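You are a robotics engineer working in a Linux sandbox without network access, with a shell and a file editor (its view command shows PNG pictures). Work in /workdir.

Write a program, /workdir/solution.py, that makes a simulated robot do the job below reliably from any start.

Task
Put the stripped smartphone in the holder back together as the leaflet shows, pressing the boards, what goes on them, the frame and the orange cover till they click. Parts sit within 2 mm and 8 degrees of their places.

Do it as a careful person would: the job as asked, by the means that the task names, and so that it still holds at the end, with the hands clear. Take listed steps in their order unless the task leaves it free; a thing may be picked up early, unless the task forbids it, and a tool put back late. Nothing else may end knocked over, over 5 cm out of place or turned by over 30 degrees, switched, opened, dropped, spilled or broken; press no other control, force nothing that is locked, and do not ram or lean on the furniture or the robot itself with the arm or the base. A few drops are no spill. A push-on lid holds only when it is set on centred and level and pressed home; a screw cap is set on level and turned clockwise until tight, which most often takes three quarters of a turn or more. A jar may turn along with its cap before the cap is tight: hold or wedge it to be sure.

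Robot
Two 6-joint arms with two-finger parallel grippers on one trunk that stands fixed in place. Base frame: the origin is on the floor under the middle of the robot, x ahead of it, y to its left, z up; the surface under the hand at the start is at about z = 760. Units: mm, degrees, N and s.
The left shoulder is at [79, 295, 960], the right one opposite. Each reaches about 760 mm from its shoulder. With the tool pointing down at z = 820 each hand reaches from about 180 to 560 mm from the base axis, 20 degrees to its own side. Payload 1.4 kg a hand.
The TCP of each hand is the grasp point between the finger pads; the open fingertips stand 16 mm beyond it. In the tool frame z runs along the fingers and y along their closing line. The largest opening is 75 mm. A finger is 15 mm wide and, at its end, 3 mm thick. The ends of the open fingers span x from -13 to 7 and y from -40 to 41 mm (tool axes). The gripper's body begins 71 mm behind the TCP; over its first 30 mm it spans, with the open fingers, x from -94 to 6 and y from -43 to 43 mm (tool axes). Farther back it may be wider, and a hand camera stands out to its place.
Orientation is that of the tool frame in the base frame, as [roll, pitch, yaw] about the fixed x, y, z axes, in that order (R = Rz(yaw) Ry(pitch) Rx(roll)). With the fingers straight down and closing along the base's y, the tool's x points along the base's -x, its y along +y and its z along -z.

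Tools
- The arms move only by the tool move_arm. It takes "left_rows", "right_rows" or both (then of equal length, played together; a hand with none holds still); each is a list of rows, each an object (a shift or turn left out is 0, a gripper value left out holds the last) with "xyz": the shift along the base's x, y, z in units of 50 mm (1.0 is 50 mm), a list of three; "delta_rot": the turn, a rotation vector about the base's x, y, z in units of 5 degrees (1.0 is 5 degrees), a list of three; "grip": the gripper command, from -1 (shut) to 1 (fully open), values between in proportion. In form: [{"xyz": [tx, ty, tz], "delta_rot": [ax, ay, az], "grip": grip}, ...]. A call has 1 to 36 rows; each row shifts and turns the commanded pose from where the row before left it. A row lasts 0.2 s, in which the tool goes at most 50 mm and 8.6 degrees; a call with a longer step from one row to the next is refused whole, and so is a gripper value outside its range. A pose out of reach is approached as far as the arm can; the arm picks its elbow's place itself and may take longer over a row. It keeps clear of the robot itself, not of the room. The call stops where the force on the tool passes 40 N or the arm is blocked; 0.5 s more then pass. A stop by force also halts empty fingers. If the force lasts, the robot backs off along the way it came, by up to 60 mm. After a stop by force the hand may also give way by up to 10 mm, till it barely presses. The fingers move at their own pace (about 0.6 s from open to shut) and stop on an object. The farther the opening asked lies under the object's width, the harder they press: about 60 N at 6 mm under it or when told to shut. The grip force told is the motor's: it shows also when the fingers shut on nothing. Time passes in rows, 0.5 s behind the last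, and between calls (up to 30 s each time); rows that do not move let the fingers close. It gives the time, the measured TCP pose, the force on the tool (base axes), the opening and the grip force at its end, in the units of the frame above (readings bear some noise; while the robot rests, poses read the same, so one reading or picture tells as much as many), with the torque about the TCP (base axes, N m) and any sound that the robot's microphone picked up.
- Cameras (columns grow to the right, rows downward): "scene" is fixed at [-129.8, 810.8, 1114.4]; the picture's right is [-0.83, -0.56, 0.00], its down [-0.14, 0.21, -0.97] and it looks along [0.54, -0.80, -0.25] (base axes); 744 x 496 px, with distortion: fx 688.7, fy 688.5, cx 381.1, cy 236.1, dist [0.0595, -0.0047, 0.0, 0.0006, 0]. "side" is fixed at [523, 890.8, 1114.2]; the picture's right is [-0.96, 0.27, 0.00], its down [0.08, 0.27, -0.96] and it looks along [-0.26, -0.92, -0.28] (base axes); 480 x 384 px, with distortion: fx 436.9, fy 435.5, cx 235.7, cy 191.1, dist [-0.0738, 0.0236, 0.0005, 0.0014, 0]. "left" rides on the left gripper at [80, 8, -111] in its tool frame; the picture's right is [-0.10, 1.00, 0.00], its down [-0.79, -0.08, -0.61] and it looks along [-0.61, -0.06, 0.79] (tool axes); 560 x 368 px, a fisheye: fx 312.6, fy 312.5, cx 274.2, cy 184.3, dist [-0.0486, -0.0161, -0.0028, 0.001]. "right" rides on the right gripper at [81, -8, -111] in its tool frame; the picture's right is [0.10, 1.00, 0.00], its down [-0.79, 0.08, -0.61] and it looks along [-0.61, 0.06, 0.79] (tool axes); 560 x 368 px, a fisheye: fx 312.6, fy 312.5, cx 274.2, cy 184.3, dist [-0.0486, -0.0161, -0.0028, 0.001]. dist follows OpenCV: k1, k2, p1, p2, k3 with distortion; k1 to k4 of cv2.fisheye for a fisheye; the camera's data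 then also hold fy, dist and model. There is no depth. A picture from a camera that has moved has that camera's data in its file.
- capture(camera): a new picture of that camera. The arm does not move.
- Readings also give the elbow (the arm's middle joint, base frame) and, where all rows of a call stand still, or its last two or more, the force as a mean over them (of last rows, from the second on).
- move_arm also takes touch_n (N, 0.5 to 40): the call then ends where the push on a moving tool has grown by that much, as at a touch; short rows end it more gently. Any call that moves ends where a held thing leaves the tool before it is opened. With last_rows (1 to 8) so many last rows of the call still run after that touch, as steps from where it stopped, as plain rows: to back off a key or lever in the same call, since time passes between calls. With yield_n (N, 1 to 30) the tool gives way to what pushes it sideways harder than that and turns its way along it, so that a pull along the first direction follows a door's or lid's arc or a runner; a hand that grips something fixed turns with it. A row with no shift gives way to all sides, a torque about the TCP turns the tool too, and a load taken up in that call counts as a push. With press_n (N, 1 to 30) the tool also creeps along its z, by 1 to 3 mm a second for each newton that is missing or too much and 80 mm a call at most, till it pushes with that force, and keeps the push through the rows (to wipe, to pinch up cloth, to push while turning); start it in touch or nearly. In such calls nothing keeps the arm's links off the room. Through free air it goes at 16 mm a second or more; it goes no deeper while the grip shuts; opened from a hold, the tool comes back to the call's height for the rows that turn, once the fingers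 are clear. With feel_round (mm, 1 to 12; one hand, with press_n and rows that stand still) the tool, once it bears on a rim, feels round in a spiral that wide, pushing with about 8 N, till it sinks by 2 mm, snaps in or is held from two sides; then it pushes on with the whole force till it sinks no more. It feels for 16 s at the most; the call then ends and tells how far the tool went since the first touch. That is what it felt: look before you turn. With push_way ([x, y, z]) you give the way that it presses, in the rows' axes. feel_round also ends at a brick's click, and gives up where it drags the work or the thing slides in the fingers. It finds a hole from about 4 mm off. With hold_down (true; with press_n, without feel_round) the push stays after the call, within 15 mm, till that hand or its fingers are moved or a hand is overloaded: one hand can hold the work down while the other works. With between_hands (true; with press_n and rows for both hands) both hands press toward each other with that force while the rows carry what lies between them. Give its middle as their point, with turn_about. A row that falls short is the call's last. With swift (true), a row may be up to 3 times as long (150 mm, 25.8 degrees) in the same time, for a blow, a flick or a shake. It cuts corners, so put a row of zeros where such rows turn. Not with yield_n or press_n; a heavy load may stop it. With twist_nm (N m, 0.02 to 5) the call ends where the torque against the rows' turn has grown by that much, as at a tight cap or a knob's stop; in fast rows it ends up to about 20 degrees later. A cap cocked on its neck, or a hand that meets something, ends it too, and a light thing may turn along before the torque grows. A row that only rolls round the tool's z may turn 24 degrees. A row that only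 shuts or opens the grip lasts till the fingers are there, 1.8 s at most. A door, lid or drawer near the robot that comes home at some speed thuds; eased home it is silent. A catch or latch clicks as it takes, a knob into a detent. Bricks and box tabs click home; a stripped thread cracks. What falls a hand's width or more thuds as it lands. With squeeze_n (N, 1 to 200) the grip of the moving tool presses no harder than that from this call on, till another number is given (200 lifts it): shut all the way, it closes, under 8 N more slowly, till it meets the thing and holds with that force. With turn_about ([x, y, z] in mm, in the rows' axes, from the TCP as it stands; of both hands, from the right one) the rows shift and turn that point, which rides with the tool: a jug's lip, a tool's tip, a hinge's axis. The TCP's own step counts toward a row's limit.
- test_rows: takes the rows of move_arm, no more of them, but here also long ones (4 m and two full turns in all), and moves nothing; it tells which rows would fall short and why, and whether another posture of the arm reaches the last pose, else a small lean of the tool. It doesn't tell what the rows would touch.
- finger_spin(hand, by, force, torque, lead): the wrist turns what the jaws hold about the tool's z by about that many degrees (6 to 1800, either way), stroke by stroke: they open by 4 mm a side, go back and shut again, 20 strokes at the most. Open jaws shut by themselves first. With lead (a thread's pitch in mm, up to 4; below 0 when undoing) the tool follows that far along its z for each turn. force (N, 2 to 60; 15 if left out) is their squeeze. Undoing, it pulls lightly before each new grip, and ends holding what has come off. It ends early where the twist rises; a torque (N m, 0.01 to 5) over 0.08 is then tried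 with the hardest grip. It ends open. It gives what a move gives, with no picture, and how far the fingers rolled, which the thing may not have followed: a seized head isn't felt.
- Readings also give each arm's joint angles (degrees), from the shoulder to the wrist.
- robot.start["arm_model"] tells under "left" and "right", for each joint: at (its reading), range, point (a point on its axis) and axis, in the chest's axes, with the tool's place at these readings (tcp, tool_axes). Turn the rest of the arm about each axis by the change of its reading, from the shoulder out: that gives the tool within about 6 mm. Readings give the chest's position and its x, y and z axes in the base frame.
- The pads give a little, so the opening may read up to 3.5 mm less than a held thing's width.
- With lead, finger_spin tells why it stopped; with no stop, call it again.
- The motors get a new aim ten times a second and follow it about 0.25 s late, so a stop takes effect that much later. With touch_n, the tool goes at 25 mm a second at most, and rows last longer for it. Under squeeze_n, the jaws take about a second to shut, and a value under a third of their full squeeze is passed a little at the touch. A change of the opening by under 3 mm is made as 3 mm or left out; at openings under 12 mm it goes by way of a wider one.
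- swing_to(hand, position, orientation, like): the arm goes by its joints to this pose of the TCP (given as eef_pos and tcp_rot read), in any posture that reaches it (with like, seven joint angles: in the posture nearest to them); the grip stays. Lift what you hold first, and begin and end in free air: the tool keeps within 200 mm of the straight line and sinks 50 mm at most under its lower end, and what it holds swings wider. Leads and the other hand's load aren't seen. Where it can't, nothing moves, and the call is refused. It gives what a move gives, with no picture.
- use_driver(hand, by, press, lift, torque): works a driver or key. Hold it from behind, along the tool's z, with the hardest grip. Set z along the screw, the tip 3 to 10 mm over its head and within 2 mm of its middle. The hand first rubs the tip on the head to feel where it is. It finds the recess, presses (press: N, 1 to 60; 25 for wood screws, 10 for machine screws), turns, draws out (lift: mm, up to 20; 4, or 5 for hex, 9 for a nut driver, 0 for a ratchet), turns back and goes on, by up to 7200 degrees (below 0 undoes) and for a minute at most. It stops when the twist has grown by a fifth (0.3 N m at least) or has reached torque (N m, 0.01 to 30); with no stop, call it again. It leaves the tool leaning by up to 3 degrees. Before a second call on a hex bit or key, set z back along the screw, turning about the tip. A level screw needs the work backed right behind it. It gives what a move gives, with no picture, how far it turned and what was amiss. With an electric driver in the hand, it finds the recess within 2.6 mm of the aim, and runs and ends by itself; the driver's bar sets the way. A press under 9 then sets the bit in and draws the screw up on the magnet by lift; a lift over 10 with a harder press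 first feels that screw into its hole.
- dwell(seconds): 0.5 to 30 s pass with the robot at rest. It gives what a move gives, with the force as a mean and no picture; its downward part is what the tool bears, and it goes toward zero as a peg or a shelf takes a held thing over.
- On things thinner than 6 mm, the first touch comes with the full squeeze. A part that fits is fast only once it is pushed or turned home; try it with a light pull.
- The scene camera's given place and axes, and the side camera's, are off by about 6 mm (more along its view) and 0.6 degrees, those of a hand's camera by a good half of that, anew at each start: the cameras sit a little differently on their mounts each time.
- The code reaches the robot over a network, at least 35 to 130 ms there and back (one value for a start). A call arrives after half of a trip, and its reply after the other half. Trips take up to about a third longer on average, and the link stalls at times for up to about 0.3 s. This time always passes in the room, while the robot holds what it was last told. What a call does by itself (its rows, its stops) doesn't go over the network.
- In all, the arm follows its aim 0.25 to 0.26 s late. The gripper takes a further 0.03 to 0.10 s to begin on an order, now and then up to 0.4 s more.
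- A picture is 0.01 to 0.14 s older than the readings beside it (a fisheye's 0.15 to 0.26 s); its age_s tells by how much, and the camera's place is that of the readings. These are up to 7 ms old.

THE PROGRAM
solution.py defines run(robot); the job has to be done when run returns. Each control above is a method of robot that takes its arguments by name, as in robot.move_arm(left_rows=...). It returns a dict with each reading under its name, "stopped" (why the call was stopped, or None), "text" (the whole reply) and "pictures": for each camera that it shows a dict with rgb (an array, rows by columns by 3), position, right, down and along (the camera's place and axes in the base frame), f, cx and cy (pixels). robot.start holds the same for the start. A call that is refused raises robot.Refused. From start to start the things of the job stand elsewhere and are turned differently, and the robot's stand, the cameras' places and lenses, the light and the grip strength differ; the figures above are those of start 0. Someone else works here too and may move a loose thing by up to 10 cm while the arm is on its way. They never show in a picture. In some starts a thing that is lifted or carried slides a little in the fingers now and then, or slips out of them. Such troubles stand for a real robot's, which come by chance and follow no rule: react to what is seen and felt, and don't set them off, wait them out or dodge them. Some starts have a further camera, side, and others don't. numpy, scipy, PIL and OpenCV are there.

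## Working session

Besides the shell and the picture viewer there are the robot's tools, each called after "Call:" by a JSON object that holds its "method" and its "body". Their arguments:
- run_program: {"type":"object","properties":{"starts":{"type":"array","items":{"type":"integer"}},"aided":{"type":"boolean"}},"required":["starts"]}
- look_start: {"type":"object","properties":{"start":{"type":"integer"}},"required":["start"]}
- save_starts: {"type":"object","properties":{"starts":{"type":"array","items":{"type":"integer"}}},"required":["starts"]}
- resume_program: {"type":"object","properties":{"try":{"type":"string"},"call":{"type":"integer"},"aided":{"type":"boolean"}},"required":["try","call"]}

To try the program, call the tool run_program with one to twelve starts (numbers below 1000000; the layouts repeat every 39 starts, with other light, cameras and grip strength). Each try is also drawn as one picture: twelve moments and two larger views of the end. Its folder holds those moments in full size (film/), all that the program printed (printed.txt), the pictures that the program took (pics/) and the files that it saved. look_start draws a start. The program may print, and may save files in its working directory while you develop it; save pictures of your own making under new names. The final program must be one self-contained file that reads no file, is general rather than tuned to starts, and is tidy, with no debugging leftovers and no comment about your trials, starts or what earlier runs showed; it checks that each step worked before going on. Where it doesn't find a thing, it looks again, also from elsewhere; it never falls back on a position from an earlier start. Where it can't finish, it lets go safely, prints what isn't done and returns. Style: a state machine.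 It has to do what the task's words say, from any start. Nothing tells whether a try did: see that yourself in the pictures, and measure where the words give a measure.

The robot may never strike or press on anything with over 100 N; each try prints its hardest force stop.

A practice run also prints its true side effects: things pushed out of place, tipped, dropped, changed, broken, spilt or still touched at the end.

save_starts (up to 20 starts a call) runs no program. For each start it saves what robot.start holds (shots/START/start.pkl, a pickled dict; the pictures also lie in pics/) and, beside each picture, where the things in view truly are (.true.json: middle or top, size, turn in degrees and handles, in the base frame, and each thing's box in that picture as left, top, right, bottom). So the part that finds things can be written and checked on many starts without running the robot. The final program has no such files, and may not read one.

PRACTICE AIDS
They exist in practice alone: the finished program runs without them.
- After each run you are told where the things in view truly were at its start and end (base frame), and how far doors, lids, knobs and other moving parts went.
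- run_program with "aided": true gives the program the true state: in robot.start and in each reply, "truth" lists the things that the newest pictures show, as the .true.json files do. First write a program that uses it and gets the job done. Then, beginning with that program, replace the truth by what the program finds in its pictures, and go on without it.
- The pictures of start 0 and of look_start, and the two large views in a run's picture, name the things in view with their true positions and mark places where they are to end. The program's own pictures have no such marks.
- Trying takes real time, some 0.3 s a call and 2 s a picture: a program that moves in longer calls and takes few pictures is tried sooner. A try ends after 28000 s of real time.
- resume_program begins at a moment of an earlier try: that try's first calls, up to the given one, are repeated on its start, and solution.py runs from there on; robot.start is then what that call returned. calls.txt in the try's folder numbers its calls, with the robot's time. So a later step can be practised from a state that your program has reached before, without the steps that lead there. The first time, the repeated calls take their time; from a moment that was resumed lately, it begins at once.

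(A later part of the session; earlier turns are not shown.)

```bash
cd /workdir/dev; cat src/70_job.py
```

```text
# ---------------------------------------------------------------- the job

class State(enum.Enum):
    CALIBRATE, SURVEY, NEXT, EXAMINE, PLAN, PICK, LAY_DOWN, INSERT, CHECK, RUB, PRESS, REVIEW, AUDIT, RECOVER, \
        FINISH, DONE = range(16)


NUDGES = np.array([(0, 0, 0), (2, 0, 0), (-2, 0, 0), (0, 2, 0), (0, -2, 0), (2, 2, 0), (2, -2, 0), (-2, 2, 0), (-2, -2, 0)], float)
DRAG_LOAD = 4.0
MOST_SETBACKS = 12
SURVEY_STOPS = (((-90, 0, 0, 0), (-70, 110, 0, -10), (-70, 250, 15, -10), (-150, 260, 0, -15), (-150, 100, -20, -15),
                 (-40, 30, -30, 20)),
                ((-150, 20, 20, -10), (-20, 80, -45, 0), (10, 190, -20, 5), (-20, 310, 20, 0), (-130, 330, 30, -10),
                 (-160, 180, 0, -20)))      # the left hand's x, y, bearing and lean


class Job:
    """The state machine: each state is a method that returns the next one."""

    def __init__(self, robot):
        self.robot, self.bench = robot, Bench()
        self.sounds = Counter()
        self.arms = [Arm(robot, name, self.sounds) for name in ("left", "right")]
        self.planners, self.setbacks, self.layings = {}, Counter(), Counter()
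        self.part = self.hold = None
        self.held = None        # the part's pose in the hand
        self.doubtful = set()       # the parts whose lie has to be seen from near by
        self.touches = []       # what the fingertips have done to the part since it was set down
        self.snaps = {}     # how many clicks had been heard when each part was picked
        self.springs = 0        # how often it has clicked and sprung out again under the fingertips
        self.audited = True     # whether the parts that don't click have been looked at since the last one went in
        self.suspects = None        # the parts still to be pressed again, after one was heard to come out
        self.unexplained = 0        # clicks that stayed missing even so
        self.examined = None, 0.0       # the part last seen from near by, and how surely
        self.lost_at = None     # where to look first for a part whose place is unknown
        self.shunned = []       # parts with places where they only seemed to be
        self.surveys = 0
        self.views = []

    def run(self):
        state = State.CALIBRATE
        while state is not State.DONE:
            log(f"== {state.name} {self.part and self.part.name} t {self.robot.t} cpu {time.process_time():.0f}")  # dev
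            try:
                state = getattr(self, state.name.lower())()
            except (Trouble, self.robot.Refused) as trouble:
                log("TROUBLE", trouble, self.arm.reply["stopped"])  # dev
                state = self.setback(State.RECOVER) if state is not State.FINISH else State.DONE
        left = [part.name for part in self.bench.parts if part not in self.bench.seated]
        left += ["a part that came unclicked"] * (self.unexplained > 0)
        print("Not done: " + ", ".join(left) if left else "The phone is assembled.")

    def setback(self, then):
        self.setbacks[self.part] += 1
        return then if self.setbacks[self.part] <= MOST_SETBACKS else State.FINISH

    @property
    def planner(self):
        if self.part not in self.planners:
            self.planners[self.part] = Planner(self.bench, self.arms, self.part)
        return self.planners[self.part]

    @property
    def due(self):
        return next((part for part in self.bench.parts if part not in self.bench.seated), None)

    @property
    def spare_clicks(self):
        """How many more parts are fast, by the sounds, than are taken for seated."""
        return self.sounds["snap"] - self.sounds["pop"] + self.unexplained - sum(part.clicks for part in self.bench.seated)

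    @property
    def may_be_fast(self):
        """Whether the part has clicked since it was picked; it mustn't be pulled at then."""
        return self.part.clicks and self.sounds["snap"] > self.snaps.get(self.part, math.inf)

    # -- looking

    def use(self, arm):
        if arm is not self.arm:
            self.arm.park()
        self.arm = arm
        return arm

    def look(self):
        cargo = [apply(self.held, self.part.corners)] if self.arm.gripped else []
        view = self.arm.locate(self.arm.capture(), BENCH_EDGES, cargo)
        keep(view, self)  # dev
        return view

    def look_round(self, point, views, count):
        """Adds pictures of a point from other sides till there are so many."""
        def cost(option):
            effort, arm, _, sight = option
            nearest = max((sight @ unit(view.eye - point) for view in views), default=0)
            return effort + 3 * (arm is not self.arm) + 0.12 * max(0, 50 - math.acos(min(nearest, 1)) / DEG)

        while len(views) < count:
            options = viewpoints(self.arms, point, 31 if over_holder(point, 45) else 14)
            if not options:
                raise Trouble("there is nowhere to look from")
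            _, arm, q, _ = min(options, key=cost)
            self.use(arm).travel(q, FULL_OPENING)
            views = views + [self.look()]
            views[-1].target = point
        return views

    def sight(self, part, views):
        """How a part lies at or near its seat (None if it doesn't show there), and the views that tell."""
        goal = self.bench.seat(part)
        for count, least in ((2, 0.25), (4, 0.08)):
            views = self.look_round(apply(goal, part.middle), views, count)
            placed, score = find_on_phone(views, part, goal)
            log(f"  sight {part.name} score {score:.2f}", tw(inverse(goal) @ placed))  # dev
            for view in views: view.part = placed  # dev
            if score > least + 0.02 * apart(goal, placed)[0]:
                return placed, views
        return None, views

    def others(self, parts):
        """The outlines of the holder and of all but these parts."""
        stands = [apply(placed, part.stand_corners) for part, placed in self.bench.stands.items() if part not in parts]
        return [HOLDER_CORNERS, KNOB_CORNERS, *stands, *(silhouette(part, placed) for part, placed in self.bench.poses.items()
                                                         if part not in parts)]

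    def spot(self, views, expected, reach):
        """The part's pose, if it lies as expected and within reach of there."""
        part, middle = self.part, apply(expected, self.part.middle)
        if over_holder(middle):
            nudges = [(x, y, 0) for x, y in itertools.product((-2, 0, 2), repeat=2)]
            fit = best_fit(views, part, expected, certainty((2, 2, 0.4), (2, 2, 5)), nudges)
            log("  spot on holder", fit.share, fit.resemblance, tw(inverse(expected) @ fit.pose))  # dev
            return fit.pose if fit.share > 0.3 else None
        sights, swing = best_sights(sights_of(views, self.others([part])), part, middle), min(6, 80 / part.radius)
        find = sights and search(sights, part, middle, reach, swing * np.arange(-4, 5, 2), swing, expected,
                                 apply(expected, part.corners)[:, 2].min())
        log("  spot", find and find.score, find and tw(inverse(expected) @ find.pose))  # dev
        if not find or find.score < 0.1:
            return None
        if part.small and quarter_turns(expected) != 1:
            flipped = find.pose @ shift(*part.middle) @ turn("x", 180) @ shift(*-part.middle)
            evidence = [compare(*sights[0], part, placed, np.zeros((1, 2)))[0][0] for placed in (find.pose, flipped)]
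            if evidence[1] > evidence[0] + 0.1:
                log("  flipped?", evidence)  # dev
                return None
        return fit_lying(views, part, find.pose)

    def fit_held(self, views, slide, rise):
        """Refines the part's pose in the fingers, where it may have slid and risen by about so much."""
        closing, up = self.held[1, :3], (self.arm.hand @ self.held)[2, :3]
        along = unit(np.cross(closing, up))
        axes = np.array([along, closing, np.cross(along, closing)])
        to_axes = np.kron(np.eye(2), axes)
        information = to_axes.T @ certainty((slide, 0.3, rise), (0.6, 1.5, 0.8)) @ to_axes
        nudges = np.outer((0, 1.3, -1.3, 2.6, -2.6), axes[2]) if rise > 0.5 else np.zeros((1, 3))
        fit = best_fit([self.arm.inside(view) for view in views], self.part, self.held, information, nudges)
        log(f"  held share {fit.share:.2f} like {fit.resemblance:.2f}", tw(inverse(self.held) @ fit.pose))  # dev
        self.held = fit.pose
        views[-1].part = views[-1].hand @ self.held  # dev
        return fit

    def settle_held(self, view, point, low, high):
        """Moves the held part along the line of sight, on which a picture says least, till a point of it is between two heights."""
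        there = apply(view.hand @ self.held, point)
        sight = unit(there - view.eye)
        change = np.clip(there[2], low, high) - there[2]
        self.held = inverse(view.hand) @ shift(*(sight * np.clip(change / sight[2], -3, 3))) @ view.hand @ self.held
        if change: log("  settled", change)  # dev

    def tour(self, arm, stops):
        """Pictures over an arm's side of the bench, with the fingers at several openings."""
        views = []
        for x, y, bearing, lean in stops:
            postures = (arm.reach(hand_pose((x, y * arm.side, 100), bearing * arm.side, lean + more)) for more in (0, 10, 20, 30))
            q = next((q for q in postures if q is not None), None)
            if q is not None:
                self.use(arm).travel(q, (70, 20, 45)[len(views) % 3])
                views.append(arm.capture())
        return views

    # -- states: finding things

    def calibrate(self):
        """Finds the mat, and learns how each hand and its camera truly stand."""
        pictures = self.robot.start["pictures"]
        if self.setbacks[None]:
            pictures = {name: self.robot.capture(camera=name)["pictures"][name] for name in pictures}
        mat = find_mat([View(picture) for picture in pictures.values()])
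        if mat is None:
            for arm in self.arms:
                arm.play(arm.ramp([arm.aim + (arm.rest - arm.aim) / 3]))
            return self.setback(State.CALIBRATE)
        for arm in self.arms[::-1]:
            arm.base = inverse(mat)
            arm.park()
        for arm in self.arms:
            views = self.tour(arm, SURVEY_STOPS[0])
            arm.find_mount(views)
            self.views += [arm.locate(view, BENCH_EDGES) for view in views]
        for view in self.views: keep(view, self)  # dev
        return State.SURVEY

    def survey(self):
        """Looks for all loose parts over the whole bench."""
        bench = self.bench
        if self.surveys:
            self.views = [arm.locate(view, BENCH_EDGES) for arm in sorted(self.arms, key=lambda arm: arm is not self.arm)
                          for view in self.tour(arm, SURVEY_STOPS[self.surveys % 2])]
            for view in self.views: keep(view, self)  # dev
        self.surveys += 1
        loose = [part for part in bench.parts if part not in bench.seated]
        found = take_stock(self.views, loose, self.others(loose), self.shunned, SURVEY_ROUNDS)
        for part, find in found.items():
            log(f"  found {part.name} {find.score:.2f} {find.level}", tw(find.pose))  # dev
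            sure = find.score >= 0.45 and lies_plainly(part, find.pose)
            if sure or part in self.doubtful or part not in bench.poses:
                bench.note(part, find.pose)
                (self.doubtful.discard if sure else self.doubtful.add)(part)
        return State.NEXT

    def next(self):
        if self.spare_clicks < 0:
            return State.REVIEW
        self.part, self.suspects = self.due, None
        if self.part is None:
            return State.FINISH
        if self.part.clicks and not self.audited:
            return State.AUDIT
        return State.PLAN if self.part in self.bench.poses else self.setback(State.SURVEY)

    def audit(self):
        """Makes sure that work beside them has left the small parts that don't click in their pockets."""
        bench, views, self.audited = self.bench, [], True
        for part in [part for part in bench.seated if part.small and not part.clicks]:
            views = [view for view in views if np.linalg.norm(view.target - part.seat[:3, 3]) < 45]
            placed, views = self.sight(part, views)
            if placed is None or not sits_well(part, to_twist(inverse(bench.seat(part)) @ placed)):
                self.part, self.touches, self.hold = part, [], None
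                bench.seated.remove(part)
                del self.planners[part]
                return self.setback(State.CHECK)
        return State.NEXT

    def review(self):
        """Takes up again, nearest first, the parts that may have been heard to come out."""
        bench = self.bench
        if self.suspects is None:
            fast = [part for part in bench.seated if part.clicks]
            here = apply(self.arm.hand, TIP)
            self.suspects = fast[-1:] if fast[-1].shell else \
                sorted(fast, key=lambda part: np.linalg.norm((bench.seat(part)[:3, 3] - here)[:2]) + part.radius)
        if not self.suspects:
            self.unexplained += 1
            return State.NEXT
        self.part, self.touches, self.springs = self.suspects.pop(0), [], 0
        bench.seated.remove(self.part)
        return State.CHECK

    def examine(self):
        """Looks at the part from near by, or for it round where it was last."""
        part, bench = self.part, self.bench
        point = self.lost_at = apply(bench.poses.pop(part), part.middle) if part in bench.poses else self.lost_at
        views = self.look_round(point, [], 3)
        rivals = [other for other in bench.parts if other.small and part.small and other is not part
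                  and (other in self.doubtful or other not in bench.poses)]
        hidden, least = self.others([part, *rivals]), max(-0.05 - 0.03 * self.setbacks[part], -0.2) + 0.3 * (not part.small)
        found = take_stock(views, [part, *rivals], hidden, [], [(least, True, 0.04)], point[:2])
        if part not in found or found[part].score < 0.2:
            found |= take_stock(views, [part], self.others([part]), [], [(0.4, True, 0.04)])
        for other, find in found.items():
            log(f"  examined {other.name} {find.score:.2f} {find.level}", tw(find.pose))  # dev
            if other is part or find.score > 0.2:
                bench.note(other, fit_lying(views, other, find.pose))
                self.doubtful.add(other)
        if part not in found:
            self.shunned.append((part, point[:2]))
            log("  not here", point)  # dev
            return self.setback(State.NEXT)
        for view in views: view.part = bench.poses[part]  # dev
        if np.linalg.norm(apply(bench.poses[part], part.middle) - point) > 25:
            return self.setback(State.EXAMINE)
        self.doubtful.discard(part)
        self.examined = part, found[part].score
< truncated lines 287-335 >
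            standing_out = apply(inverse(self.held), tip_corners(grasp.grip.width))[:, 2].min()
            log("  shut", arm.opening - grasp.grip.width, "out", standing_out, grasp.grip.floor)  # dev
            if hold.laid is not None or standing_out > grasp.grip.floor - 1.2 - 0.15 * attempt or attempt == 3:
                break
            if not lies_plainly(part, placed) or over_holder(placed[:3, 3]):      # it can't be let go here
                self.hold = hold = self.planner.lay_down([replace(hold, cost=0.0)]) or hold
                break
            placed = shift(*(arm.hand @ self.held)[:2, 3] - placed[:2, 3]) @ placed
            arm.grip(hold.opening, 10)     # it has ridden up between the fingers
        del self.bench.poses[part]
        self.lost_at = None
        arm.lift(HOVER)
        return State.INSERT if hold.laid is None else State.LAY_DOWN

    def refine(self, placed):
        """The part's pose from a new picture, given one that is nearly right."""
        view = self.look()
        fit = best_fit([view], self.part, placed, lying(placed, 0.03, 0.05 if lies_flat(placed) else 2), 0.6 * NUDGES[:5])
        log(f"  near share {fit.share:.2f} like {fit.resemblance:.2f}", tw(inverse(placed) @ fit.pose))  # dev
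        view.part = fit.pose  # dev
        return fit.pose if fit.share > 0.2 else placed

    def shut_on(self, placed):
        """Shuts the fingers on the part and sees how it sits in them; tells whether they hold it."""
        arm, grasp = self.arm, self.hold.grasp
        self.held = inverse(grasp.hand)
        self.held[[0, 2], 3] = (inverse(arm.hand) @ placed)[[0, 2], 3]
        arm.clicked, self.snaps[self.part] = False, self.sounds["snap"]
        arm.grip(0, grasp.grip.squeeze)
        if arm.reply["stopped"] or arm.squeeze < 12 or not -2.6 < arm.opening - grasp.grip.width < -0.1:
            log("  missed", arm.opening - grasp.grip.width, arm.squeeze, arm.reply["stopped"])  # dev
            arm.grip(self.hold.opening, 10)
            return False
        arm.gripped = arm.opening
        self.fit_held([self.look()], 0.15, 1.5)
        return True

    def let_go(self, spare):
        """Eases off, opens by a little and rises; gives the part's pose as it was let go."""
        arm, width = self.arm, self.hold.grasp.grip.width
        arm.gripped = None
        if arm.clicked:     # a firm grip would lever it out again
            arm.play([arm.aim], 0, squeeze_n=2)
        arm.ease()
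        placed, before = arm.hand @ self.held, arm.hand
        for _ in range(3):      # a smaller change of the opening would go by way of a wider one
            arm.grip(min(max(width + spare, arm.opening + 3.5), FULL_OPENING), 10)
            log("  opened", arm.opening - width, arm.squeeze, arm.hand[:3, 3] - before[:3, 3], dict(self.sounds))  # dev
            if arm.squeeze < 6 and arm.opening > width + 1:
                break
        arm.lift(18)
        self.touches, self.springs = [], 0
        return placed

    def lay_down(self):
        part, hold, arm = self.part, self.hold, self.arm
        if hold.laid is None:
            self.hold = hold = self.planner.lay_down([replace(hold, cost=0.0)])
            if hold is None:
                raise Trouble("there is no room to lay the part down")
        hand = hold.laid @ hold.grasp.hand
        arm.travel(arm.joints_for(shift(z=HOVER) @ hand))
        self.look()
        arm.servo(shift(z=6) @ hand, (3, 3, 2), 2)
        arm.land(apply(arm.hand @ self.held, part.corners)[:, 2].min(), 1.0)
        middle = apply(self.let_go(hold.opening - hold.grasp.grip.width), part.middle)
        self.bench.poses[part] = resting(part, hold.settled, middle, 0.0)
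        if hold.grasp.laying and abs(hold.grasp.lean) > 42:
            self.doubtful.add(part)
        self.layings[part] += 1
        return self.setback(State.NEXT) if self.layings[part] > 3 else State.NEXT

    def land_corner(self, corner, wanted, accept):
        """Sets a point of the held part down over its seat; gives by how much it is off, if that is accepted."""
        part, arm, goal = self.part, self.arm, self.bench.seat(self.part)
        outward = (goal @ inverse(self.held))[:2, 2]
        bias = -3.5 * max(0.0, np.linalg.norm(outward) - 0.35) * unit(outward)      # a leaning hand lands farther out
        arm.servo(shift(z=part.rim + 4.5) @ goal @ wanted @ inverse(self.held), (1.5, 1.5, 2), 1.2, apply(self.held, corner))
        self.views = self.views[-1:] + [self.look()]
        self.fit_held(self.views, 0.6, 0.6)
        for _ in range(3):
            point = apply(self.held, corner)
            arm.servo(goal @ shift(*bias, part.rim + 1.6) @ wanted @ inverse(self.held), (0.7, 0.7, 1.1),
                      np.clip(30 / part.radius, 0.35, 1), point)
            hover = apply(inverse(goal) @ arm.hand, point) - apply(wanted, corner)  # dev
            arm.land(apply(inverse(goal) @ arm.hand, point)[2], part.rim + 0.5, point)
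            view = self.look()
            self.settle_held(view, corner, goal[2, 3] - 0.3, math.inf)
            placed = inverse(goal) @ view.hand @ self.held
            miss = apply(placed, corner) - apply(wanted, corner)
            view.part = goal @ placed  # dev
            log("  landed", arm.count, hover, "->", miss, f"yaw {heading(placed):.1f}")  # dev
            if accept(miss[:2], heading(placed)):
                return miss[:2]
            bias -= 0.5 * np.clip(miss[:2], -2, 2)
            arm.lift(part.rim + 2.5 - miss[2])
        return None

    def drag(self, point, way, room, first):
        """Draws a point of the hand along x and y in turn, this far to a wall each; tells whether the walls held it."""
        arm, axes = self.arm, self.bench.seat(self.part)[:3, :3]
        start, pull = apply(arm.hand, point), np.array([0, 0, -DRAG_LOAD])
        arm.bear([axes @ pull], point)
        for axis in (first, 1 - first):
            trace = []  # dev
            for force in np.arange(1.8, 7.5, 0.8):
                pull[axis] = way[axis] * force
                arm.bear([axes @ pull], point)
                beyond = way * (axes.T @ (apply(arm.hand, point) - start))[:2] - room
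                trace.append(beyond[axis])  # dev
                if beyond.max() > 5.5 or beyond.min() < -room.max() - 4:
                    log("  slid", axis, np.array(trace), beyond)  # dev
                    return False
                if beyond[axis] > 0.5 * force + 0.3:
                    break
            log("  dragged", axis, np.array(trace))  # dev
            pull[axis] = way[axis] * 2.0
        arm.bear([axes @ pull], point)
        return True

    def seek(self, way, first):
        """One try at getting the held part into its seat; tells whether it seems to be in."""
        part, arm, goal = self.part, self.arm, self.bench.seat(self.part)
        inward, short = way * part.guide.value, np.abs(part.shortfall)
        wanted = entry(part, way, self.hold.raised)
        if part.guide is Guide.NOTHING:
            return self.land_corner(np.zeros(3), wanted, lambda miss, yaw: np.abs(miss).max() < 1.3
                                    and abs(yaw) * DEG * part.radius < 0.7) is not None
        corner = np.array([*way * part.half, 0])
        miss = self.land_corner(corner, wanted, lambda miss, _: np.all((inward * miss < short - 0.6) & (inward * miss > -2.6)))
        point = apply(self.held, corner)
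        if miss is None or not self.drag(point, inward, short - inward * miss, first):
            return False
        view = self.look()
        view.part = view.hand @ self.held  # dev
        off, doubt = (apply(inverse(goal) @ view.hand, point) - corner) * [*inward, 1], blur(view, goal[:3, 3])
        log("  cornered", way, off, f"yaw {heading(inverse(goal) @ view.hand @ self.held):.1f}")  # dev
        if np.any(off[:2] < -1.5 * doubt) or np.any(off[:2] > 2.2 * doubt):
            return False
        if self.hold.raised:        # the far side will drop in as it is let go
            return True
        level = pose(goal[:3, :3], apply(arm.hand, point) - goal[:3, :3] @ corner - 0.5 * UP) @ inverse(self.held)
        stops = arm.line(level, point)
        pull = 1.5 if part.guide is Guide.LID else 2.5 + 1.2 * (off[:2] < -0.8)     # a lid would draw the phone along
        push = goal[:3, :3] @ [*pull * inward, -6]
        arm.bear([push] * len(stops), point, stops)
        arm.bear([push, -6 * UP], self.held[:3, 3])
        view = self.look()
        view.part = view.hand @ self.held  # dev
        place = (inverse(goal) @ view.hand @ self.held)[:3, 3]
        log("  level", tw(inverse(goal) @ view.hand @ self.held))  # dev
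        riding = place[2] - off[2] > (2.5 if part.clicks else 0.95)
        return arm.clicked or not riding and np.all(np.abs(place[:2]) < 2.0 * doubt)

    def push_home(self, point):
        """Presses ever harder till it clicks."""
        for forces in ((10, 14, 18, 21, 24), (24, 27, 30, 32)):
            if not self.arm.clicked:
                with contextlib.suppress(Blocked):
                    self.arm.bear([-force * UP for force in forces], point)
                log("  pressed", self.arm.force, self.arm.clicked, apply(self.arm.hand, point) - self.bench.seat(self.part)[:3, 3])  # dev

    def insert(self):
        part, hold, arm, goal = self.part, self.hold, self.arm, self.bench.seat(self.part)
        arm.travel(arm.joints_for(shift(z=part.rim + 10) @ goal @ turn("y", -hold.raised) @ hold.grasp.hand))
        self.views = [self.look()]
        log("  q", arm.q / DEG)  # dev
        for attempt in range(5):
            first = 0 if part.shell else attempt % 2
            if self.seek(hold.ways[attempt % len(hold.ways)], first) or self.may_be_fast:
                firm = part.clicks and not part.thin and not hold.raised
                if firm:
                    self.push_home(self.held[:3, 3])
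                if self.may_be_fast or not firm or attempt:
                    return self.release()
            arm.lift(part.rim + 5)
        self.planner.blame(hold)
        return self.setback(State.LAY_DOWN)

    def release(self):
        """Lets go of the part over its seat."""
        self.bench.poses[self.part] = self.bench.seat(self.part)
        self.let_go(self.planner.widest(self.hold.grasp))
        return State.CHECK

    def check(self):
        """Sees how the part lies after it was let go over its seat, and what is still to be done to it."""
        part, arm, goal = self.part, self.arm, self.bench.seat(self.part)
        if self.may_be_fast and self.spare_clicks > 0:
            return self.seated()
        arm.grip(min(2 * part.radius + 40, FULL_OPENING), 45)
        placed, _ = self.sight(part, [self.look()])
        off = np.zeros(6) if placed is None else to_twist(inverse(goal) @ placed)
        aside, pressed = np.abs(off[:2]).max(), self.touches[-1:] == [State.PRESS]
        if self.may_be_fast and (not part.small if placed is None else aside < 1.8):
            return self.seated() if pressed and self.springs != 1 else State.PRESS
        if placed is None:
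            return self.setback(State.EXAMINE)
        self.bench.poses[part] = placed
        if not part.clicks and sits_well(part, off):
            return self.seated()
        swing = abs(off[5]) * (part.symmetry <= 4)
        if swing < min(10, 120 / part.radius) * DEG and len(self.touches) < 4:
            ends = aside + swing * part.radius * part.long * (not part.shell)
            if part.clicks and ends < (2.0 if part.guide is not Guide.POCKET and not part.thin else 1.3) and not pressed:
                return State.PRESS
            if part.guide is Guide.POCKET and aside < min(3.5, 0.65 * min(part.half)) and self.touches.count(State.RUB) < 2:
                return State.RUB
        if self.hold:
            self.planner.blame(self.hold)
        return self.setback(State.PLAN)

    def seated(self):
        self.bench.poses[self.part] = self.bench.seat(self.part)
        self.bench.seated.append(self.part)
        self.audited &= self.part.clicks
        return State.NEXT

    def touch(self, state):
        """Sets the fingertips lightly on the part as it lies over its seat; gives the point of the hand that bears."""
        part, placed = self.part, self.bench.seat(self.part)
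        self.touches.append(state)
        placed[:2, 3] = self.bench.poses[part][:2, 3]
        arm, hand, point = self.planner.press_pose(placed)
        self.use(arm).travel(arm.joints_for(shift(z=8) @ hand), part.press_opening)
        self.look()
        arm.servo(shift(z=4) @ hand, (1, 1, 1.2), 1, point)
        arm.clicked = False
        arm.land(apply(arm.hand, point)[2] - apply(hand, point)[2], 2.7, point)
        return point

    def rub(self):
        """Draws a part that rides on its seat's rim into the seat with the fingertips."""
        off = to_twist(inverse(self.bench.seat(self.part)) @ self.bench.poses[self.part])
        lean = off[:2] + 0.5 * self.part.half * [-off[4], off[3]]       # it rides up on the side to which it is off
        way, point = -lean / np.abs(lean).max(), self.touch(State.RUB)
        start = apply(self.arm.hand, point)
        for force in (1.5, 2.3, 3.1, 3.9, 4.7):
            self.arm.bear([[*force * way, -DRAG_LOAD]], point)
            log("  rubbed", way, apply(self.arm.hand, point) - start)  # dev
            if np.linalg.norm((apply(self.arm.hand, point) - start)[:2]) > 3.5:
                break
        self.arm.lift(18)
        return State.CHECK

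    def press(self):
        """Presses the part home with the fingertips."""
        before = self.sounds["snap"]
        self.push_home(self.touch(State.PRESS))
        self.arm.lift(18)
        self.springs = self.springs + 1 if self.sounds["snap"] > before and not self.arm.clicked else 0
        if self.springs > 1:        # so it is loose, and may be picked again
            self.snaps[self.part] = self.sounds["snap"]
        return State.CHECK

    def recover(self):
        """Gets the hand free after something went wrong."""
        part, arm = self.part, self.arm
        if arm.gripped and self.may_be_fast:
            return self.release()
        if self.lost_at is None and not arm.gripped:
            self.lost_at = apply(arm.hand, TIP) * [1, 1, 0]
        if apply(arm.hand, TIP)[2] < 45:
            arm.lift(15)
        if arm.gripped:
            self.planner.blame(self.hold)
            self.hold = replace(self.hold, laid=None)
            return State.LAY_DOWN
        if part in self.bench.poses and over_holder(self.bench.poses[part][:3, 3]):
            return State.CHECK
        return State.EXAMINE if part else State.CALIBRATE

    def finish(self):
        """Lets go of whatever is held, low over the bench, and clears the hands away."""
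        arm = self.arm
        if arm.gripped:
            self.lay_down()
        arm.park()
        return State.DONE


def run(robot):
    Job(robot).run()
```

```bash
cd /workdir/dev; sed -n 284,338p src/70_job.py; cat src/50_grasp.py
```

```text
            return self.setback(State.EXAMINE)
        self.doubtful.discard(part)
        self.examined = part, found[part].score
        return State.PLAN

    def plan(self):
        """Chooses the next move of the part or, if it is hemmed in, of a neighbour."""
        part, bench = self.part, self.bench
        placed = bench.poses[part]
        if part in self.doubtful:
            return State.EXAMINE
        self.hold = self.planner.next_move(aside=part is not self.due)
        if self.hold:
            log("  hold", self.hold.kind, round(self.hold.cost, 1), self.hold.grasp.grip.middle, self.hold.settled is not None and tw(self.hold.settled))  # dev
            return State.PICK
        gaps = {other: gap_to(apply(placed, part.skirt), [(there, other.blocks)]) + 5 * self.setbacks[other]
                for other, there in bench.poses.items() if other is not part and other not in bench.seated}
        if part is self.due and min(gaps.values(), default=math.inf) < 20:
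            self.setbacks[part] += 1
            self.part = min(gaps, key=gaps.get)
            return self.setback(State.PLAN)
        return self.setback(State.EXAMINE if part is self.due else State.NEXT)

    # -- states: moving things

    def pick(self):
        part, hold = self.part, self.hold
        arm, grasp, placed = self.use(hold.arm), hold.grasp, hold.turned
        arm.travel(arm.joints_for(shift(z=HOVER) @ placed @ grasp.hand), hold.opening)
        (examined, sureness), self.examined = self.examined, (None, 0.0)
        seen = self.spot([self.look()], placed, 8)
        if seen is None and examined is not part:
            return self.setback(State.CHECK if over_holder(placed[:3, 3]) and self.setbacks[part] % 2 else State.EXAMINE)
        placed = placed if seen is None else seen
        self.bench.poses[part] = placed
        if self.planner.pick_cost(hold, placed)[0] == math.inf:
            return self.setback(State.PLAN)
        top = apply(placed, part.corners)[:, 2].max()
        rise = top + 2.5 - apply(placed @ grasp.hand, tip_corners(hold.opening))[:, 2].min()
        arm.servo(shift(z=rise) @ placed @ grasp.hand, (1.5, 1.5, 2), 1.5)
        placed = self.refine(placed)
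        for attempt in range(4):
            arm.servo(shift(z=0.15 * attempt) @ placed @ grasp.hand, (1.2, 1.2, 0.45), 1.2)
            placed = self.bench.poses[part] = self.refine(placed)
            log("  at grasp", arm.count, tw(inverse(placed @ grasp.hand) @ arm.hand), arm.q / DEG)  # dev
            if not self.shut_on(placed):
                self.planner.blame(hold)
                if examined is part and sureness < 0.15:
                    self.shunned.append((part, self.bench.poses.pop(part)[:2, 3]))
                    arm.lift(HOVER)
                    return self.setback(State.NEXT)
                return self.setback(State.RECOVER)
            standing_out = apply(inverse(self.held), tip_corners(grasp.grip.width))[:, 2].min()
            log("  shut", arm.opening - grasp.grip.width, "out", standing_out, grasp.grip.floor)  # dev
            if hold.laid is not None or standing_out > grasp.grip.floor - 1.2 - 0.15 * attempt or attempt == 3:


# ---------------------------------------------------------------- grasps

def finger_points(opening):
    """Points over the lower ends of both fingers."""
    zs, backs, thicks = np.array(FINGER_SECTIONS)[::-1].T
    rows = []
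    for z in TIP_Z - np.array([0, 1.5, 3, 5, 7.5, 10, 14, 18, 23, 29, 36]):
        back, thick = np.interp(z, zs, backs), np.interp(z, zs, thicks)
        rows += itertools.product(np.linspace(back, TIP_HALF, 7), opening / 2 + np.linspace(0, thick, 3), [z])
    return np.vstack([rows, np.array(rows) * [1, -1, 1]])


def tip_corners(opening):
    return np.array(list(itertools.product((-TIP_HALF, TIP_HALF), np.outer((-1, 1), opening / 2 + np.array([0, TIP_THICK])).flat,
                                           [TIP_Z])))


def gap_to(points, obstacles):
    """The least distance of points from blocks, given as (pose, [low corners, high corners]) pairs."""
    gap = math.inf
    for placed, blocks in obstacles:
        local = apply(inverse(placed), points)[:, None]
        beyond = np.maximum(blocks[:, 0] - local, local - blocks[:, 1])
        gap = min(gap, (np.linalg.norm(np.maximum(beyond, 0), axis=2) + np.minimum(beyond.max(2), 0)).min())
    return gap


@dataclass
class Grasp:
    grip: Grip
    hand: np.ndarray        # in the part's frame
    cost: float
    bearing: float
    lean: float
    laying: tuple = None    # the hand's leans as it lets go of the part, and once the part has settled


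def make_grasps(part, grip, bearing, lean, floors):
    """Ways to lay the pads on a grip's faces: the fullest one, and some to either side of it.

    The floors are pairs of an upward direction in the part's frame and the height over the part's
    lowest point that the fingertips have to keep in it.
    """
    attitude, along = hand_pose((0, 0, 0), bearing, lean), np.eye(3)[1 - grip.axis]
    half = np.array([grip.length / 2, np.ptp(grip.z) / 2])
    middle = np.array([*grip.middle, np.mean(grip.z)])
    basis = np.array([along, UP])
    slides = np.unique(np.round(np.r_[np.arange(-9, 9.1, 1.0), np.linspace(-0.7, 0.7, 5) * half[0]]))
    places = np.array(list(itertools.product(slides, np.arange(-7.5, 7.6, 0.25))))
    origins = middle + places @ basis - TIP_Z * attitude[:3, 2]
    corners = apply(attitude, tip_corners(grip.width))
    kept = np.all([origins @ up + (corners @ up).min() >= (part.corners @ up).min() + height for up, height in floors], 0)
    origins = origins[kept]
    counts = np.array([math.ceil(2 * half[0]), 7])
    face = (np.indices(counts).reshape(2, -1).T + 0.5) / counts * 2 * half - half
    x, _, z = np.moveaxis((middle + face @ basis - origins[:, None]) @ attitude[:3, :3], 2, 0)
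    inside = np.clip(np.minimum.reduce([TIP_Z - z, TIP_HALF - x, 0.75 * (x + TIP_HALF) + 0.66 * (TIP_Z - z)]) / 0.8 + 0.5, 0, 1)
    areas = inside.mean(1) * 4 * half.prod()
    off = np.abs(inside @ face[:, 0]) / (inside.sum(1) + 1e-6)
    merits = np.sqrt(np.minimum(areas, 45)) - 3 * off / max(half[0], 6) + 0.02 * origins[:, 2]
    merits[areas < 2.3] = -math.inf
    grasps, sideways = [], origins @ unit(np.cross(floors[0][0], np.eye(3)[grip.axis]))
    while len(grasps) < 5 + 2 * (len(floors) > 1) and np.isfinite(merits).any():
        best = merits.argmax()
        grasps.append(Grasp(grip, shift(*origins[best]) @ attitude, grip.cost - merits[best], bearing, lean))
        merits[np.abs(sideways - sideways[best]) < max(1.9, 0.3 * half[0])] = -math.inf
    return [grasp for grasp in grasps if grasp.cost < grasps[0].cost + 2.5]


BEARINGS = ((90, -90), (0, 180))      # of a hand that closes along a part's x, or along its y
LEAN_LIMITS = (-33, 40)


@functools.cache
def upright_grasps(part):
    """The grasps with which a part can be set on its seat."""
    return [grasp for grip in part.grips for bearing in BEARINGS[grip.axis] for lean in (-30, -15, 0, 10, 20, 30, 38)
            for grasp in make_grasps(part, grip, bearing, lean, [(UP, grip.floor)])]


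def quarter_turns(placed):
    """How many quarter turns a part is from upright."""
    return round(math.acos(np.clip(placed[2, 2], -1, 1)) / (90 * DEG))


@functools.cache
def moving_grasps(part, up, on_phone):
    """Grasps for laying a part down elsewhere, on the same face or a quarter turn nearer to upright."""
    grasps = []
    for grip in part.grips:
        floor = 1.0 if part.small and not on_phone else grip.floor
        for bearing in BEARINGS[grip.axis] if abs(up[grip.axis]) < 0.5 else ():
            x, _, z = apply(turn("z", -bearing), up)
            lies = math.atan2(-x, z) / DEG
            face = 90 * round(lies / 90)
            ends = {face, 0} if abs(face) < 180 else {face, face - 90, face + 90}
            for end, lean in itertools.product(ends, (LEAN_LIMITS[0], -15, 0, 15, 30, LEAN_LIMITS[1])):
                settled = lies + lean - end
                laid = float(np.clip(settled, *LEAN_LIMITS))
                if abs(settled - laid) < 22:
                    later_up = (turn("z", bearing) @ turn("y", laid - lies - lean))[:3, 2]
                    found = make_grasps(part, grip, bearing, lies + lean, [(np.array(up), floor), (later_up, floor)])
                    extra = abs(settled - laid) / 8 + (abs(lean) + abs(laid)) / 50
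                    grasps += [replace(g, cost=g.cost + extra, laying=(laid, settled)) for g in found]
    return sorted(grasps, key=lambda grasp: grasp.cost)
```

```bash
cd /workdir/dev; cat src/60_plan.py
```

```text
# ---------------------------------------------------------------- what lies where

def block(x0, x1, y0, y1, z0, z1):
    return np.array([[x0, y0, z0], [x1, y1, z1]], float)


GROUND = np.array([block(*MAT, -20, 0), block(TABLE_EDGE, 600, -900, 900, -40, TABLE_Z)])
HOLDER_BLOCKS = np.array([block(-HOLDER[0], HOLDER[0], -HOLDER[1], HOLDER[1], 0, HOLDER[2]), KNOB_CORNERS[[0, -1]],
                          block(-29.5, 29.5, -70, 70, 0, FLOOR_Z), *[block(*jaw, 0, JAW_Z) for jaw in JAWS]])


class Bench:
    """What is known of the parts' places."""

    def __init__(self):
        self.parts = make_parts()
        self.poses = {}
        self.stands = {}        # where parts were found on their stands
        self.headings = Counter()
        self.seated = []
        self.holder = np.eye(4)

    def seat(self, part):
        return (self.seat(part.on) if part.on else self.holder) @ part.seat

    def note(self, part, placed):
        if part.on_stand:       # it is laid out the way round in which it goes in, which may not show
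            last = self.headings[part]
            placed = min((placed @ symmetry for symmetry in part.turns()), key=lambda p: abs(heading(turn("z", -last) @ p)))
            self.headings[part] = heading(placed)
        if on_stand(part, placed):
            self.stands[part] = placed
        self.poses[part] = placed

    def obstacles(self, without, near):
        """The things about a place that the fingers may meet."""
        things = [(np.eye(4), GROUND), (self.holder, HOLDER_BLOCKS)]
        things += [(placed, part.stand[None]) for part, placed in self.stands.items()]
        things += [(placed, part.blocks) for part, placed in self.poses.items() if part is not without]
        reach = 75 + without.radius / 2
        return things[:2] + [(placed, blocks) for placed, blocks in things[2:]
                             if np.linalg.norm(placed[:2, 3] - near[:2]) < np.abs(blocks[..., :2]).max() + reach]


# ---------------------------------------------------------------- planning

CORNERS = np.array([(1, 1), (1, -1), (-1, 1), (-1, -1)], float)
HOVER = 22.0


def entry(part, way, raised=0):
    """A part's pose over its seat, tipped so that one corner dips in a little way off its own corner of the seat.

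    Its far side may be raised by some degrees, which lets the hand lean out to a seat that is far off.
    """
    if part.guide is Guide.POCKET:
        tilt = np.clip(1.1 / (2 * part.half - part.shortfall), np.minimum(2.6 * DEG, 1.6 / part.half), 8 * DEG)
    else:
        tilt = np.array([4.0, 0.9]) * DEG * (part.guide is Guide.LID)
    tilt[0] = raised * DEG or tilt[0]
    corner = way * part.half
    tipped = pose(from_vector(np.array([-way[1] * tilt[1], way[0] * tilt[0], 0])))
    return shift(*(corner - way * part.shortfall)) @ tipped @ shift(*-corner)


def sits_well(part, off):
    """Whether a part that is off its seat by this twist lies in its pocket."""
    limits = [1.3, 1.3, 0.9, *[min(7, 90 / part.radius) * DEG] * 2, (6 if part.symmetry <= 4 else 180) * DEG]
    return bool(np.all(np.abs(off) < limits))


def strain(q):
    """How badly a posture suits fine work."""
    if q is None or q[2] < 16 * DEG:
        return math.inf
    return (max(0, 60 - q[2] / DEG) / 16) ** 2 + (max(0, abs(q[4] / DEG - 90) - 60) / 8) ** 2


@dataclass
class Hold:
    """An arm's way to hold a part."""
    arm: Arm
    grasp: Grasp
    cost: float
    ways: list = None       # the corners by which it can then go into its seat, best first
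    raised: float = 0.0     # the far side of the part as it goes in
    turned: np.ndarray = None       # the pose of the part as it is to be picked
    opening: float = 0.0
    laid: np.ndarray = None     # the part's pose where it is let go, if it is not to go to its seat
    settled: np.ndarray = None      # and after that

    @property
    def kind(self):
        return self.arm.name, self.grasp.grip.axis, self.grasp.bearing, round(self.grasp.lean / 10)


class Planner:
    """Chooses how to get one part to its seat, if need be by way of other places on the mat."""

    def __init__(self, bench, arms, part):
        self.bench, self.arms, self.part = bench, arms, part
        self.failures = Counter()
        self.holds = self.seat_holds(0) or sorted(self.seat_holds(7) + self.seat_holds(10), key=lambda hold: hold.cost)

    def seat_holds(self, raised):
        """The holds with which the part can be put into its seat, best first."""
        part, goal, holds = self.part, self.bench.seat(self.part), []
        things = [] if part.long else self.bench.obstacles(part, goal[:3, 3])[2:]      # long ones lie over the rest
        loose = [(self.bench.seat(other), other.blocks) for other in self.bench.seated if other.small and not other.clicks]
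        for grasp, arm in itertools.product(upright_grasps(part), self.arms):
            width = grasp.grip.width
            hand = goal @ (entry(part, CORNERS[-1], raised) if raised else np.eye(4)) @ grasp.hand
            q = arm.reach(hand, width + 4)
            if strain(q) == math.inf or arm.reach(shift(z=part.rim + 10) @ hand, width + 4, q) is None:
                continue
            room = gap_to(apply(hand, finger_points(width + 3)), things)
            ways = []
            for way in CORNERS[2:] if raised else CORNERS:
                tipped = shift(z=0.8) @ goal @ entry(part, way, raised)
                cost = strain(arm.reach(shift(z=part.rim + 3) @ tipped @ grasp.hand, width, q))
                if cost < math.inf:
                    gap = min(gap_to(apply(tipped @ grasp.hand, finger_points(width)), things),
                              gap_to(apply(tipped, part.skirt), things) + 0.7)
                    ways.append((cost + 2 * max(0, 1.5 - gap), len(ways), way))
            ways = sorted(ways)[:2] + [w for w in sorted(ways)[2:] if w[0] < min(ways)[0] + 2]
            if ways and room > -1:
                cost = grasp.cost + abs(grasp.lean) / 25 + strain(q) / 2 + np.mean([w[0] for w in ways[:2]])
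                cost += 2 * max(0, 1 - room) + 2 * (len(ways) < 2) + raised / 3
                cost += 1.5 * max(0, 3 - gap_to(apply(hand, finger_points(width + 3)), loose)) * (not part.long)
                slid = apply(hand, finger_points(width)) + np.outer((-1.8, 1.8), goal[:3, 1 - grasp.grip.axis])[:, None]
                cost += 6 * (gap_to(np.vstack(slid), things) < 0.3)     # a wedged finger would lift the phone
                holds.append(Hold(arm, grasp, cost, [w[2] for w in ways], raised))
        return sorted(holds, key=lambda hold: hold.cost)

    def widest(self, grasp):
        """How much wider than the part the fingers can open at its seat before they meet a neighbour."""
        hand, spares = self.bench.seat(self.part) @ grasp.hand, (9, 7, 5, 3.5, 2.5)
        things = [] if self.part.long else self.bench.obstacles(self.part, hand[:3, 3])[2:]
        gaps = [gap_to(apply(hand, finger_points(grasp.grip.width + spare)), things) for spare in spares]
        return next(spare for spare, gap in zip(spares, gaps) if gap > min(1.5, gaps[-1] - 0.1))

    def blame(self, hold):
        """Makes a hold that has failed, and those like it, dearer."""
        self.failures[hold.kind] += 1
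        self.holds = sorted((replace(h, cost=h.cost + 1.5 * (h.kind == hold.kind)) for h in self.holds), key=lambda h: h.cost)

    def pick_cost(self, hold, placed, things=None):
        """What it costs to take the part as it lies with a hold, and how wide to open for it."""
        hand, width = placed @ hold.grasp.hand, hold.grasp.grip.width
        q = hold.arm.reach(hand, width + 10)
        if strain(q) == math.inf or hold.arm.reach(shift(z=HOVER) @ hand, width + 10, q) is None:
            return math.inf, 0
        things, best = things or self.bench.obstacles(self.part, placed[:3, 3]), (math.inf, 0)
        for spare in (10, 7, 4):
            opening = min(width + spare, FULL_OPENING)
            gap = gap_to(apply(hand, finger_points(opening)), things)
            cost = strain(q) + (10 - spare) / 4 + 1.5 * max(0, 1.4 - gap) + 8 * (gap < 0.2)
            best = min(best, (cost if gap > -0.5 else math.inf, opening))
            if gap > 1.4:
                break
        top = apply(placed, self.part.middle) + 2 * UP
        sight = top + np.outer(np.arange(4, 40, 4), unit(apply(hand, hold.arm.mount[:3, 3]) - top))
        hidden = self.part.small and best[0] < math.inf and gap_to(sight, things) < 1.5
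        return best[0] + 3 * hidden, best[1]

    def picks(self, holds, placed, margin=0.0):
        """Those of these sorted holds that take the part as it lies, best first, down to a margin behind the best."""
        things, picks, least = self.bench.obstacles(self.part, placed[:3, 3]), [], math.inf
        for hold in holds:
            if hold.cost > least + margin:
                break
            for symmetry in [np.eye(4)] if self.part.on_stand or hold.grasp.laying else self.part.turns():
                cost, opening = self.pick_cost(hold, placed @ symmetry, things)
                if cost < math.inf:
                    picks.append(replace(hold, cost=hold.cost + cost, turned=placed @ symmetry, opening=opening))
                    least = min(least, picks[-1].cost)
        return sorted(picks, key=lambda pick: pick.cost)

    def moves(self, placed):
        """Holds for laying the part down elsewhere, each with the quarter turns that it leaves to do."""
        moves, up = [], tuple(np.round(placed[2, :3], 2))
        for grasp, arm in itertools.product(moving_grasps(self.part, up, over_holder(placed[:3, 3])), self.arms):
            hold = Hold(arm, grasp, grasp.cost)
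            left = quarter_turns(hand_pose((0, 0, 0), 0, grasp.laying[1]) @ inverse(grasp.hand))
            moves.append((replace(hold, cost=hold.cost + 1.5 * self.failures[hold.kind]), left))
        return sorted(moves, key=lambda move: move[0].cost)

    def prospect(self, placed):
        """What it costs to go on from a pose."""
        turns = quarter_turns(placed)
        holds = [hold for hold, left in self.moves(placed) if left < turns] if turns else self.holds[:16]
        picks = self.picks(holds, placed)
        return 20 * turns + (picks[0].cost if picks else 16)

    def free_places(self):
        """Handy places on the mat with room for the part: for either arm, and for both."""
        part, places = self.part, []
        grid = np.array(list(itertools.product(range(-170, 60, 20), range(-300, 301, 20), [3])), float)
        room = np.array([min(over_mat(at) + 6, gap_to(at[None], self.bench.obstacles(part, at)[1:])) for at in grid])
        cramped = np.where(room < min(part.half) + 12, math.inf, np.maximum(0, part.radius + 22 - room) * (4 if part.small else 2))
        spans = [np.abs(np.linalg.norm((grid - arm.shoulder)[:, :2], axis=1) - 380) for arm in self.arms]
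        for costs in (np.max(spans, axis=0), *spans):
            costs = costs + cramped + 0.1 * np.abs(grid[:, 1])
            for _ in range(2):
                for place in places:
                    costs[np.linalg.norm(grid - place, axis=1) < 45] = math.inf
                if costs.min() < math.inf:
                    places.append(grid[costs.argmin()])
        return places

    def lay_down(self, picks):
        """The best of these holds and places for laying the part down, or None."""
        part, best, prospects = self.part, None, {}
        for index, place in enumerate(self.free_places()):
            things = self.bench.obstacles(part, place)
            for pick, bearing in itertools.product(picks, range(0, 360, 30)):
                laid, settled = (resting(part, hand_pose((0, 0, 0), bearing, lean) @ inverse(pick.grasp.hand), place, 0.0)
                                 for lean in pick.grasp.laying or [pick.grasp.lean] * 2)
                key = index, tuple(np.round(settled[:3, :3], 1).flat)
                if best and pick.cost + prospects.get(key, -8) > best.cost:
                    continue
                outline = apply(settled, part.skirt[::3])
                if over_mat(outline).min() < 2 or gap_to(outline, things[1:]) < 5:
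                    continue
                cost, opening = self.pick_cost(pick, laid, things)
                if cost < math.inf:
                    if key not in prospects:
                        prospects[key] = self.prospect(settled)
                    cost += pick.cost + prospects[key]
                    if not best or cost < best.cost:
                        best = replace(pick, cost=cost, laid=laid, settled=settled)
        return best

    def next_move(self, aside=False):
        """How to pick the part where it lies, and where to take it; None if there is no way."""
        placed = self.bench.poses[self.part]
        level = placed[2, 2] > math.cos((7 if self.part.small else 10) * DEG)
        direct = self.picks(self.holds, placed)[:1] if level and not aside else []
        if direct and direct[0].cost < self.holds[0].cost + 3.5:
            return direct[0]
        moves, picks = self.moves(placed), []
        for turns in range(3):
            found = self.picks([hold for hold, left in moves if left == turns], placed, 4)
            picks += list({pick.kind: pick for pick in found[::-1]}.values())[::-1][:6]
        staged = self.lay_down(picks)
        if direct and (not staged or direct[0].cost < staged.cost + 7):
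            return direct[0]
        return staged

    def press_pose(self, placed):
        """The arm, and the pose of its hand, for pressing the part with the fingertips."""
        part, options = self.part, []
        things = [] if part.shell else self.bench.obstacles(part, placed[:3, 3])[2:]
        top = max(s.z[1] for s in part.shapes if s.solid and s.covers(np.array([part.press_at + [0, part.press_opening / 2]]), 1)[0])
        for arm, bearing, lean in itertools.product(self.arms, (0, 180) if part.press_opening else range(0, 360, 30),
                                                    (-15, 0, 10, 20, 30, 38)):
            point = TIP + [np.sign(lean) * TIP_HALF, 0, 0]
            hand = placed @ hand_pose((*part.press_at, top), bearing, lean) @ shift(*-point)
            q = arm.reach(shift(z=8) @ hand, part.press_opening)
            if strain(q) < math.inf:
                gap = gap_to(apply(hand, finger_points(part.press_opening)), things)
                cost = strain(q) + abs(lean) / 25 + 2 * max(0, 1.5 - gap) + np.ptp(q - arm.q) / 4
                options.append((cost, len(options), arm, hand, point))
        if not options:
            raise Trouble("no hand reaches the part to press it")
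        return min(options)[2:]


def viewpoints(arms, point, height):
    """Postures from which a hand's camera sees a point well, each with its cost and the way to the camera."""
    found = []
    for arm, swing, lean in itertools.product(arms, (0, -35, 35, -70, 70, -100, 100), (-20, 0, 15, 30, 40)):
        out = point - arm.shoulder
        hand = hand_pose(point, math.atan2(out[1], out[0]) / DEG + swing, lean) @ shift(-10, 0, -48)
        hand = shift(z=max(0, height + 14 - apply(hand, tip_corners(FULL_OPENING))[:, 2].min())) @ hand
        q = arm.reach(hand)
        eye = apply(hand, arm.mount[:3, 3])
        if strain(q) < math.inf and arm.from_stand(np.linspace(point, eye, 12)) > 0:
            sight = unit(eye - point)
            over_edge = max(0, over_mat(point + sight) - over_mat(point)) * (over_mat(point) < 0)
            found.append((strain(q) / 8 + np.abs(q - arm.q).max() / 2 + 4 * max(0, 0.7 - sight[2]) + 7 * over_edge, arm, q, sight))
    return found
```

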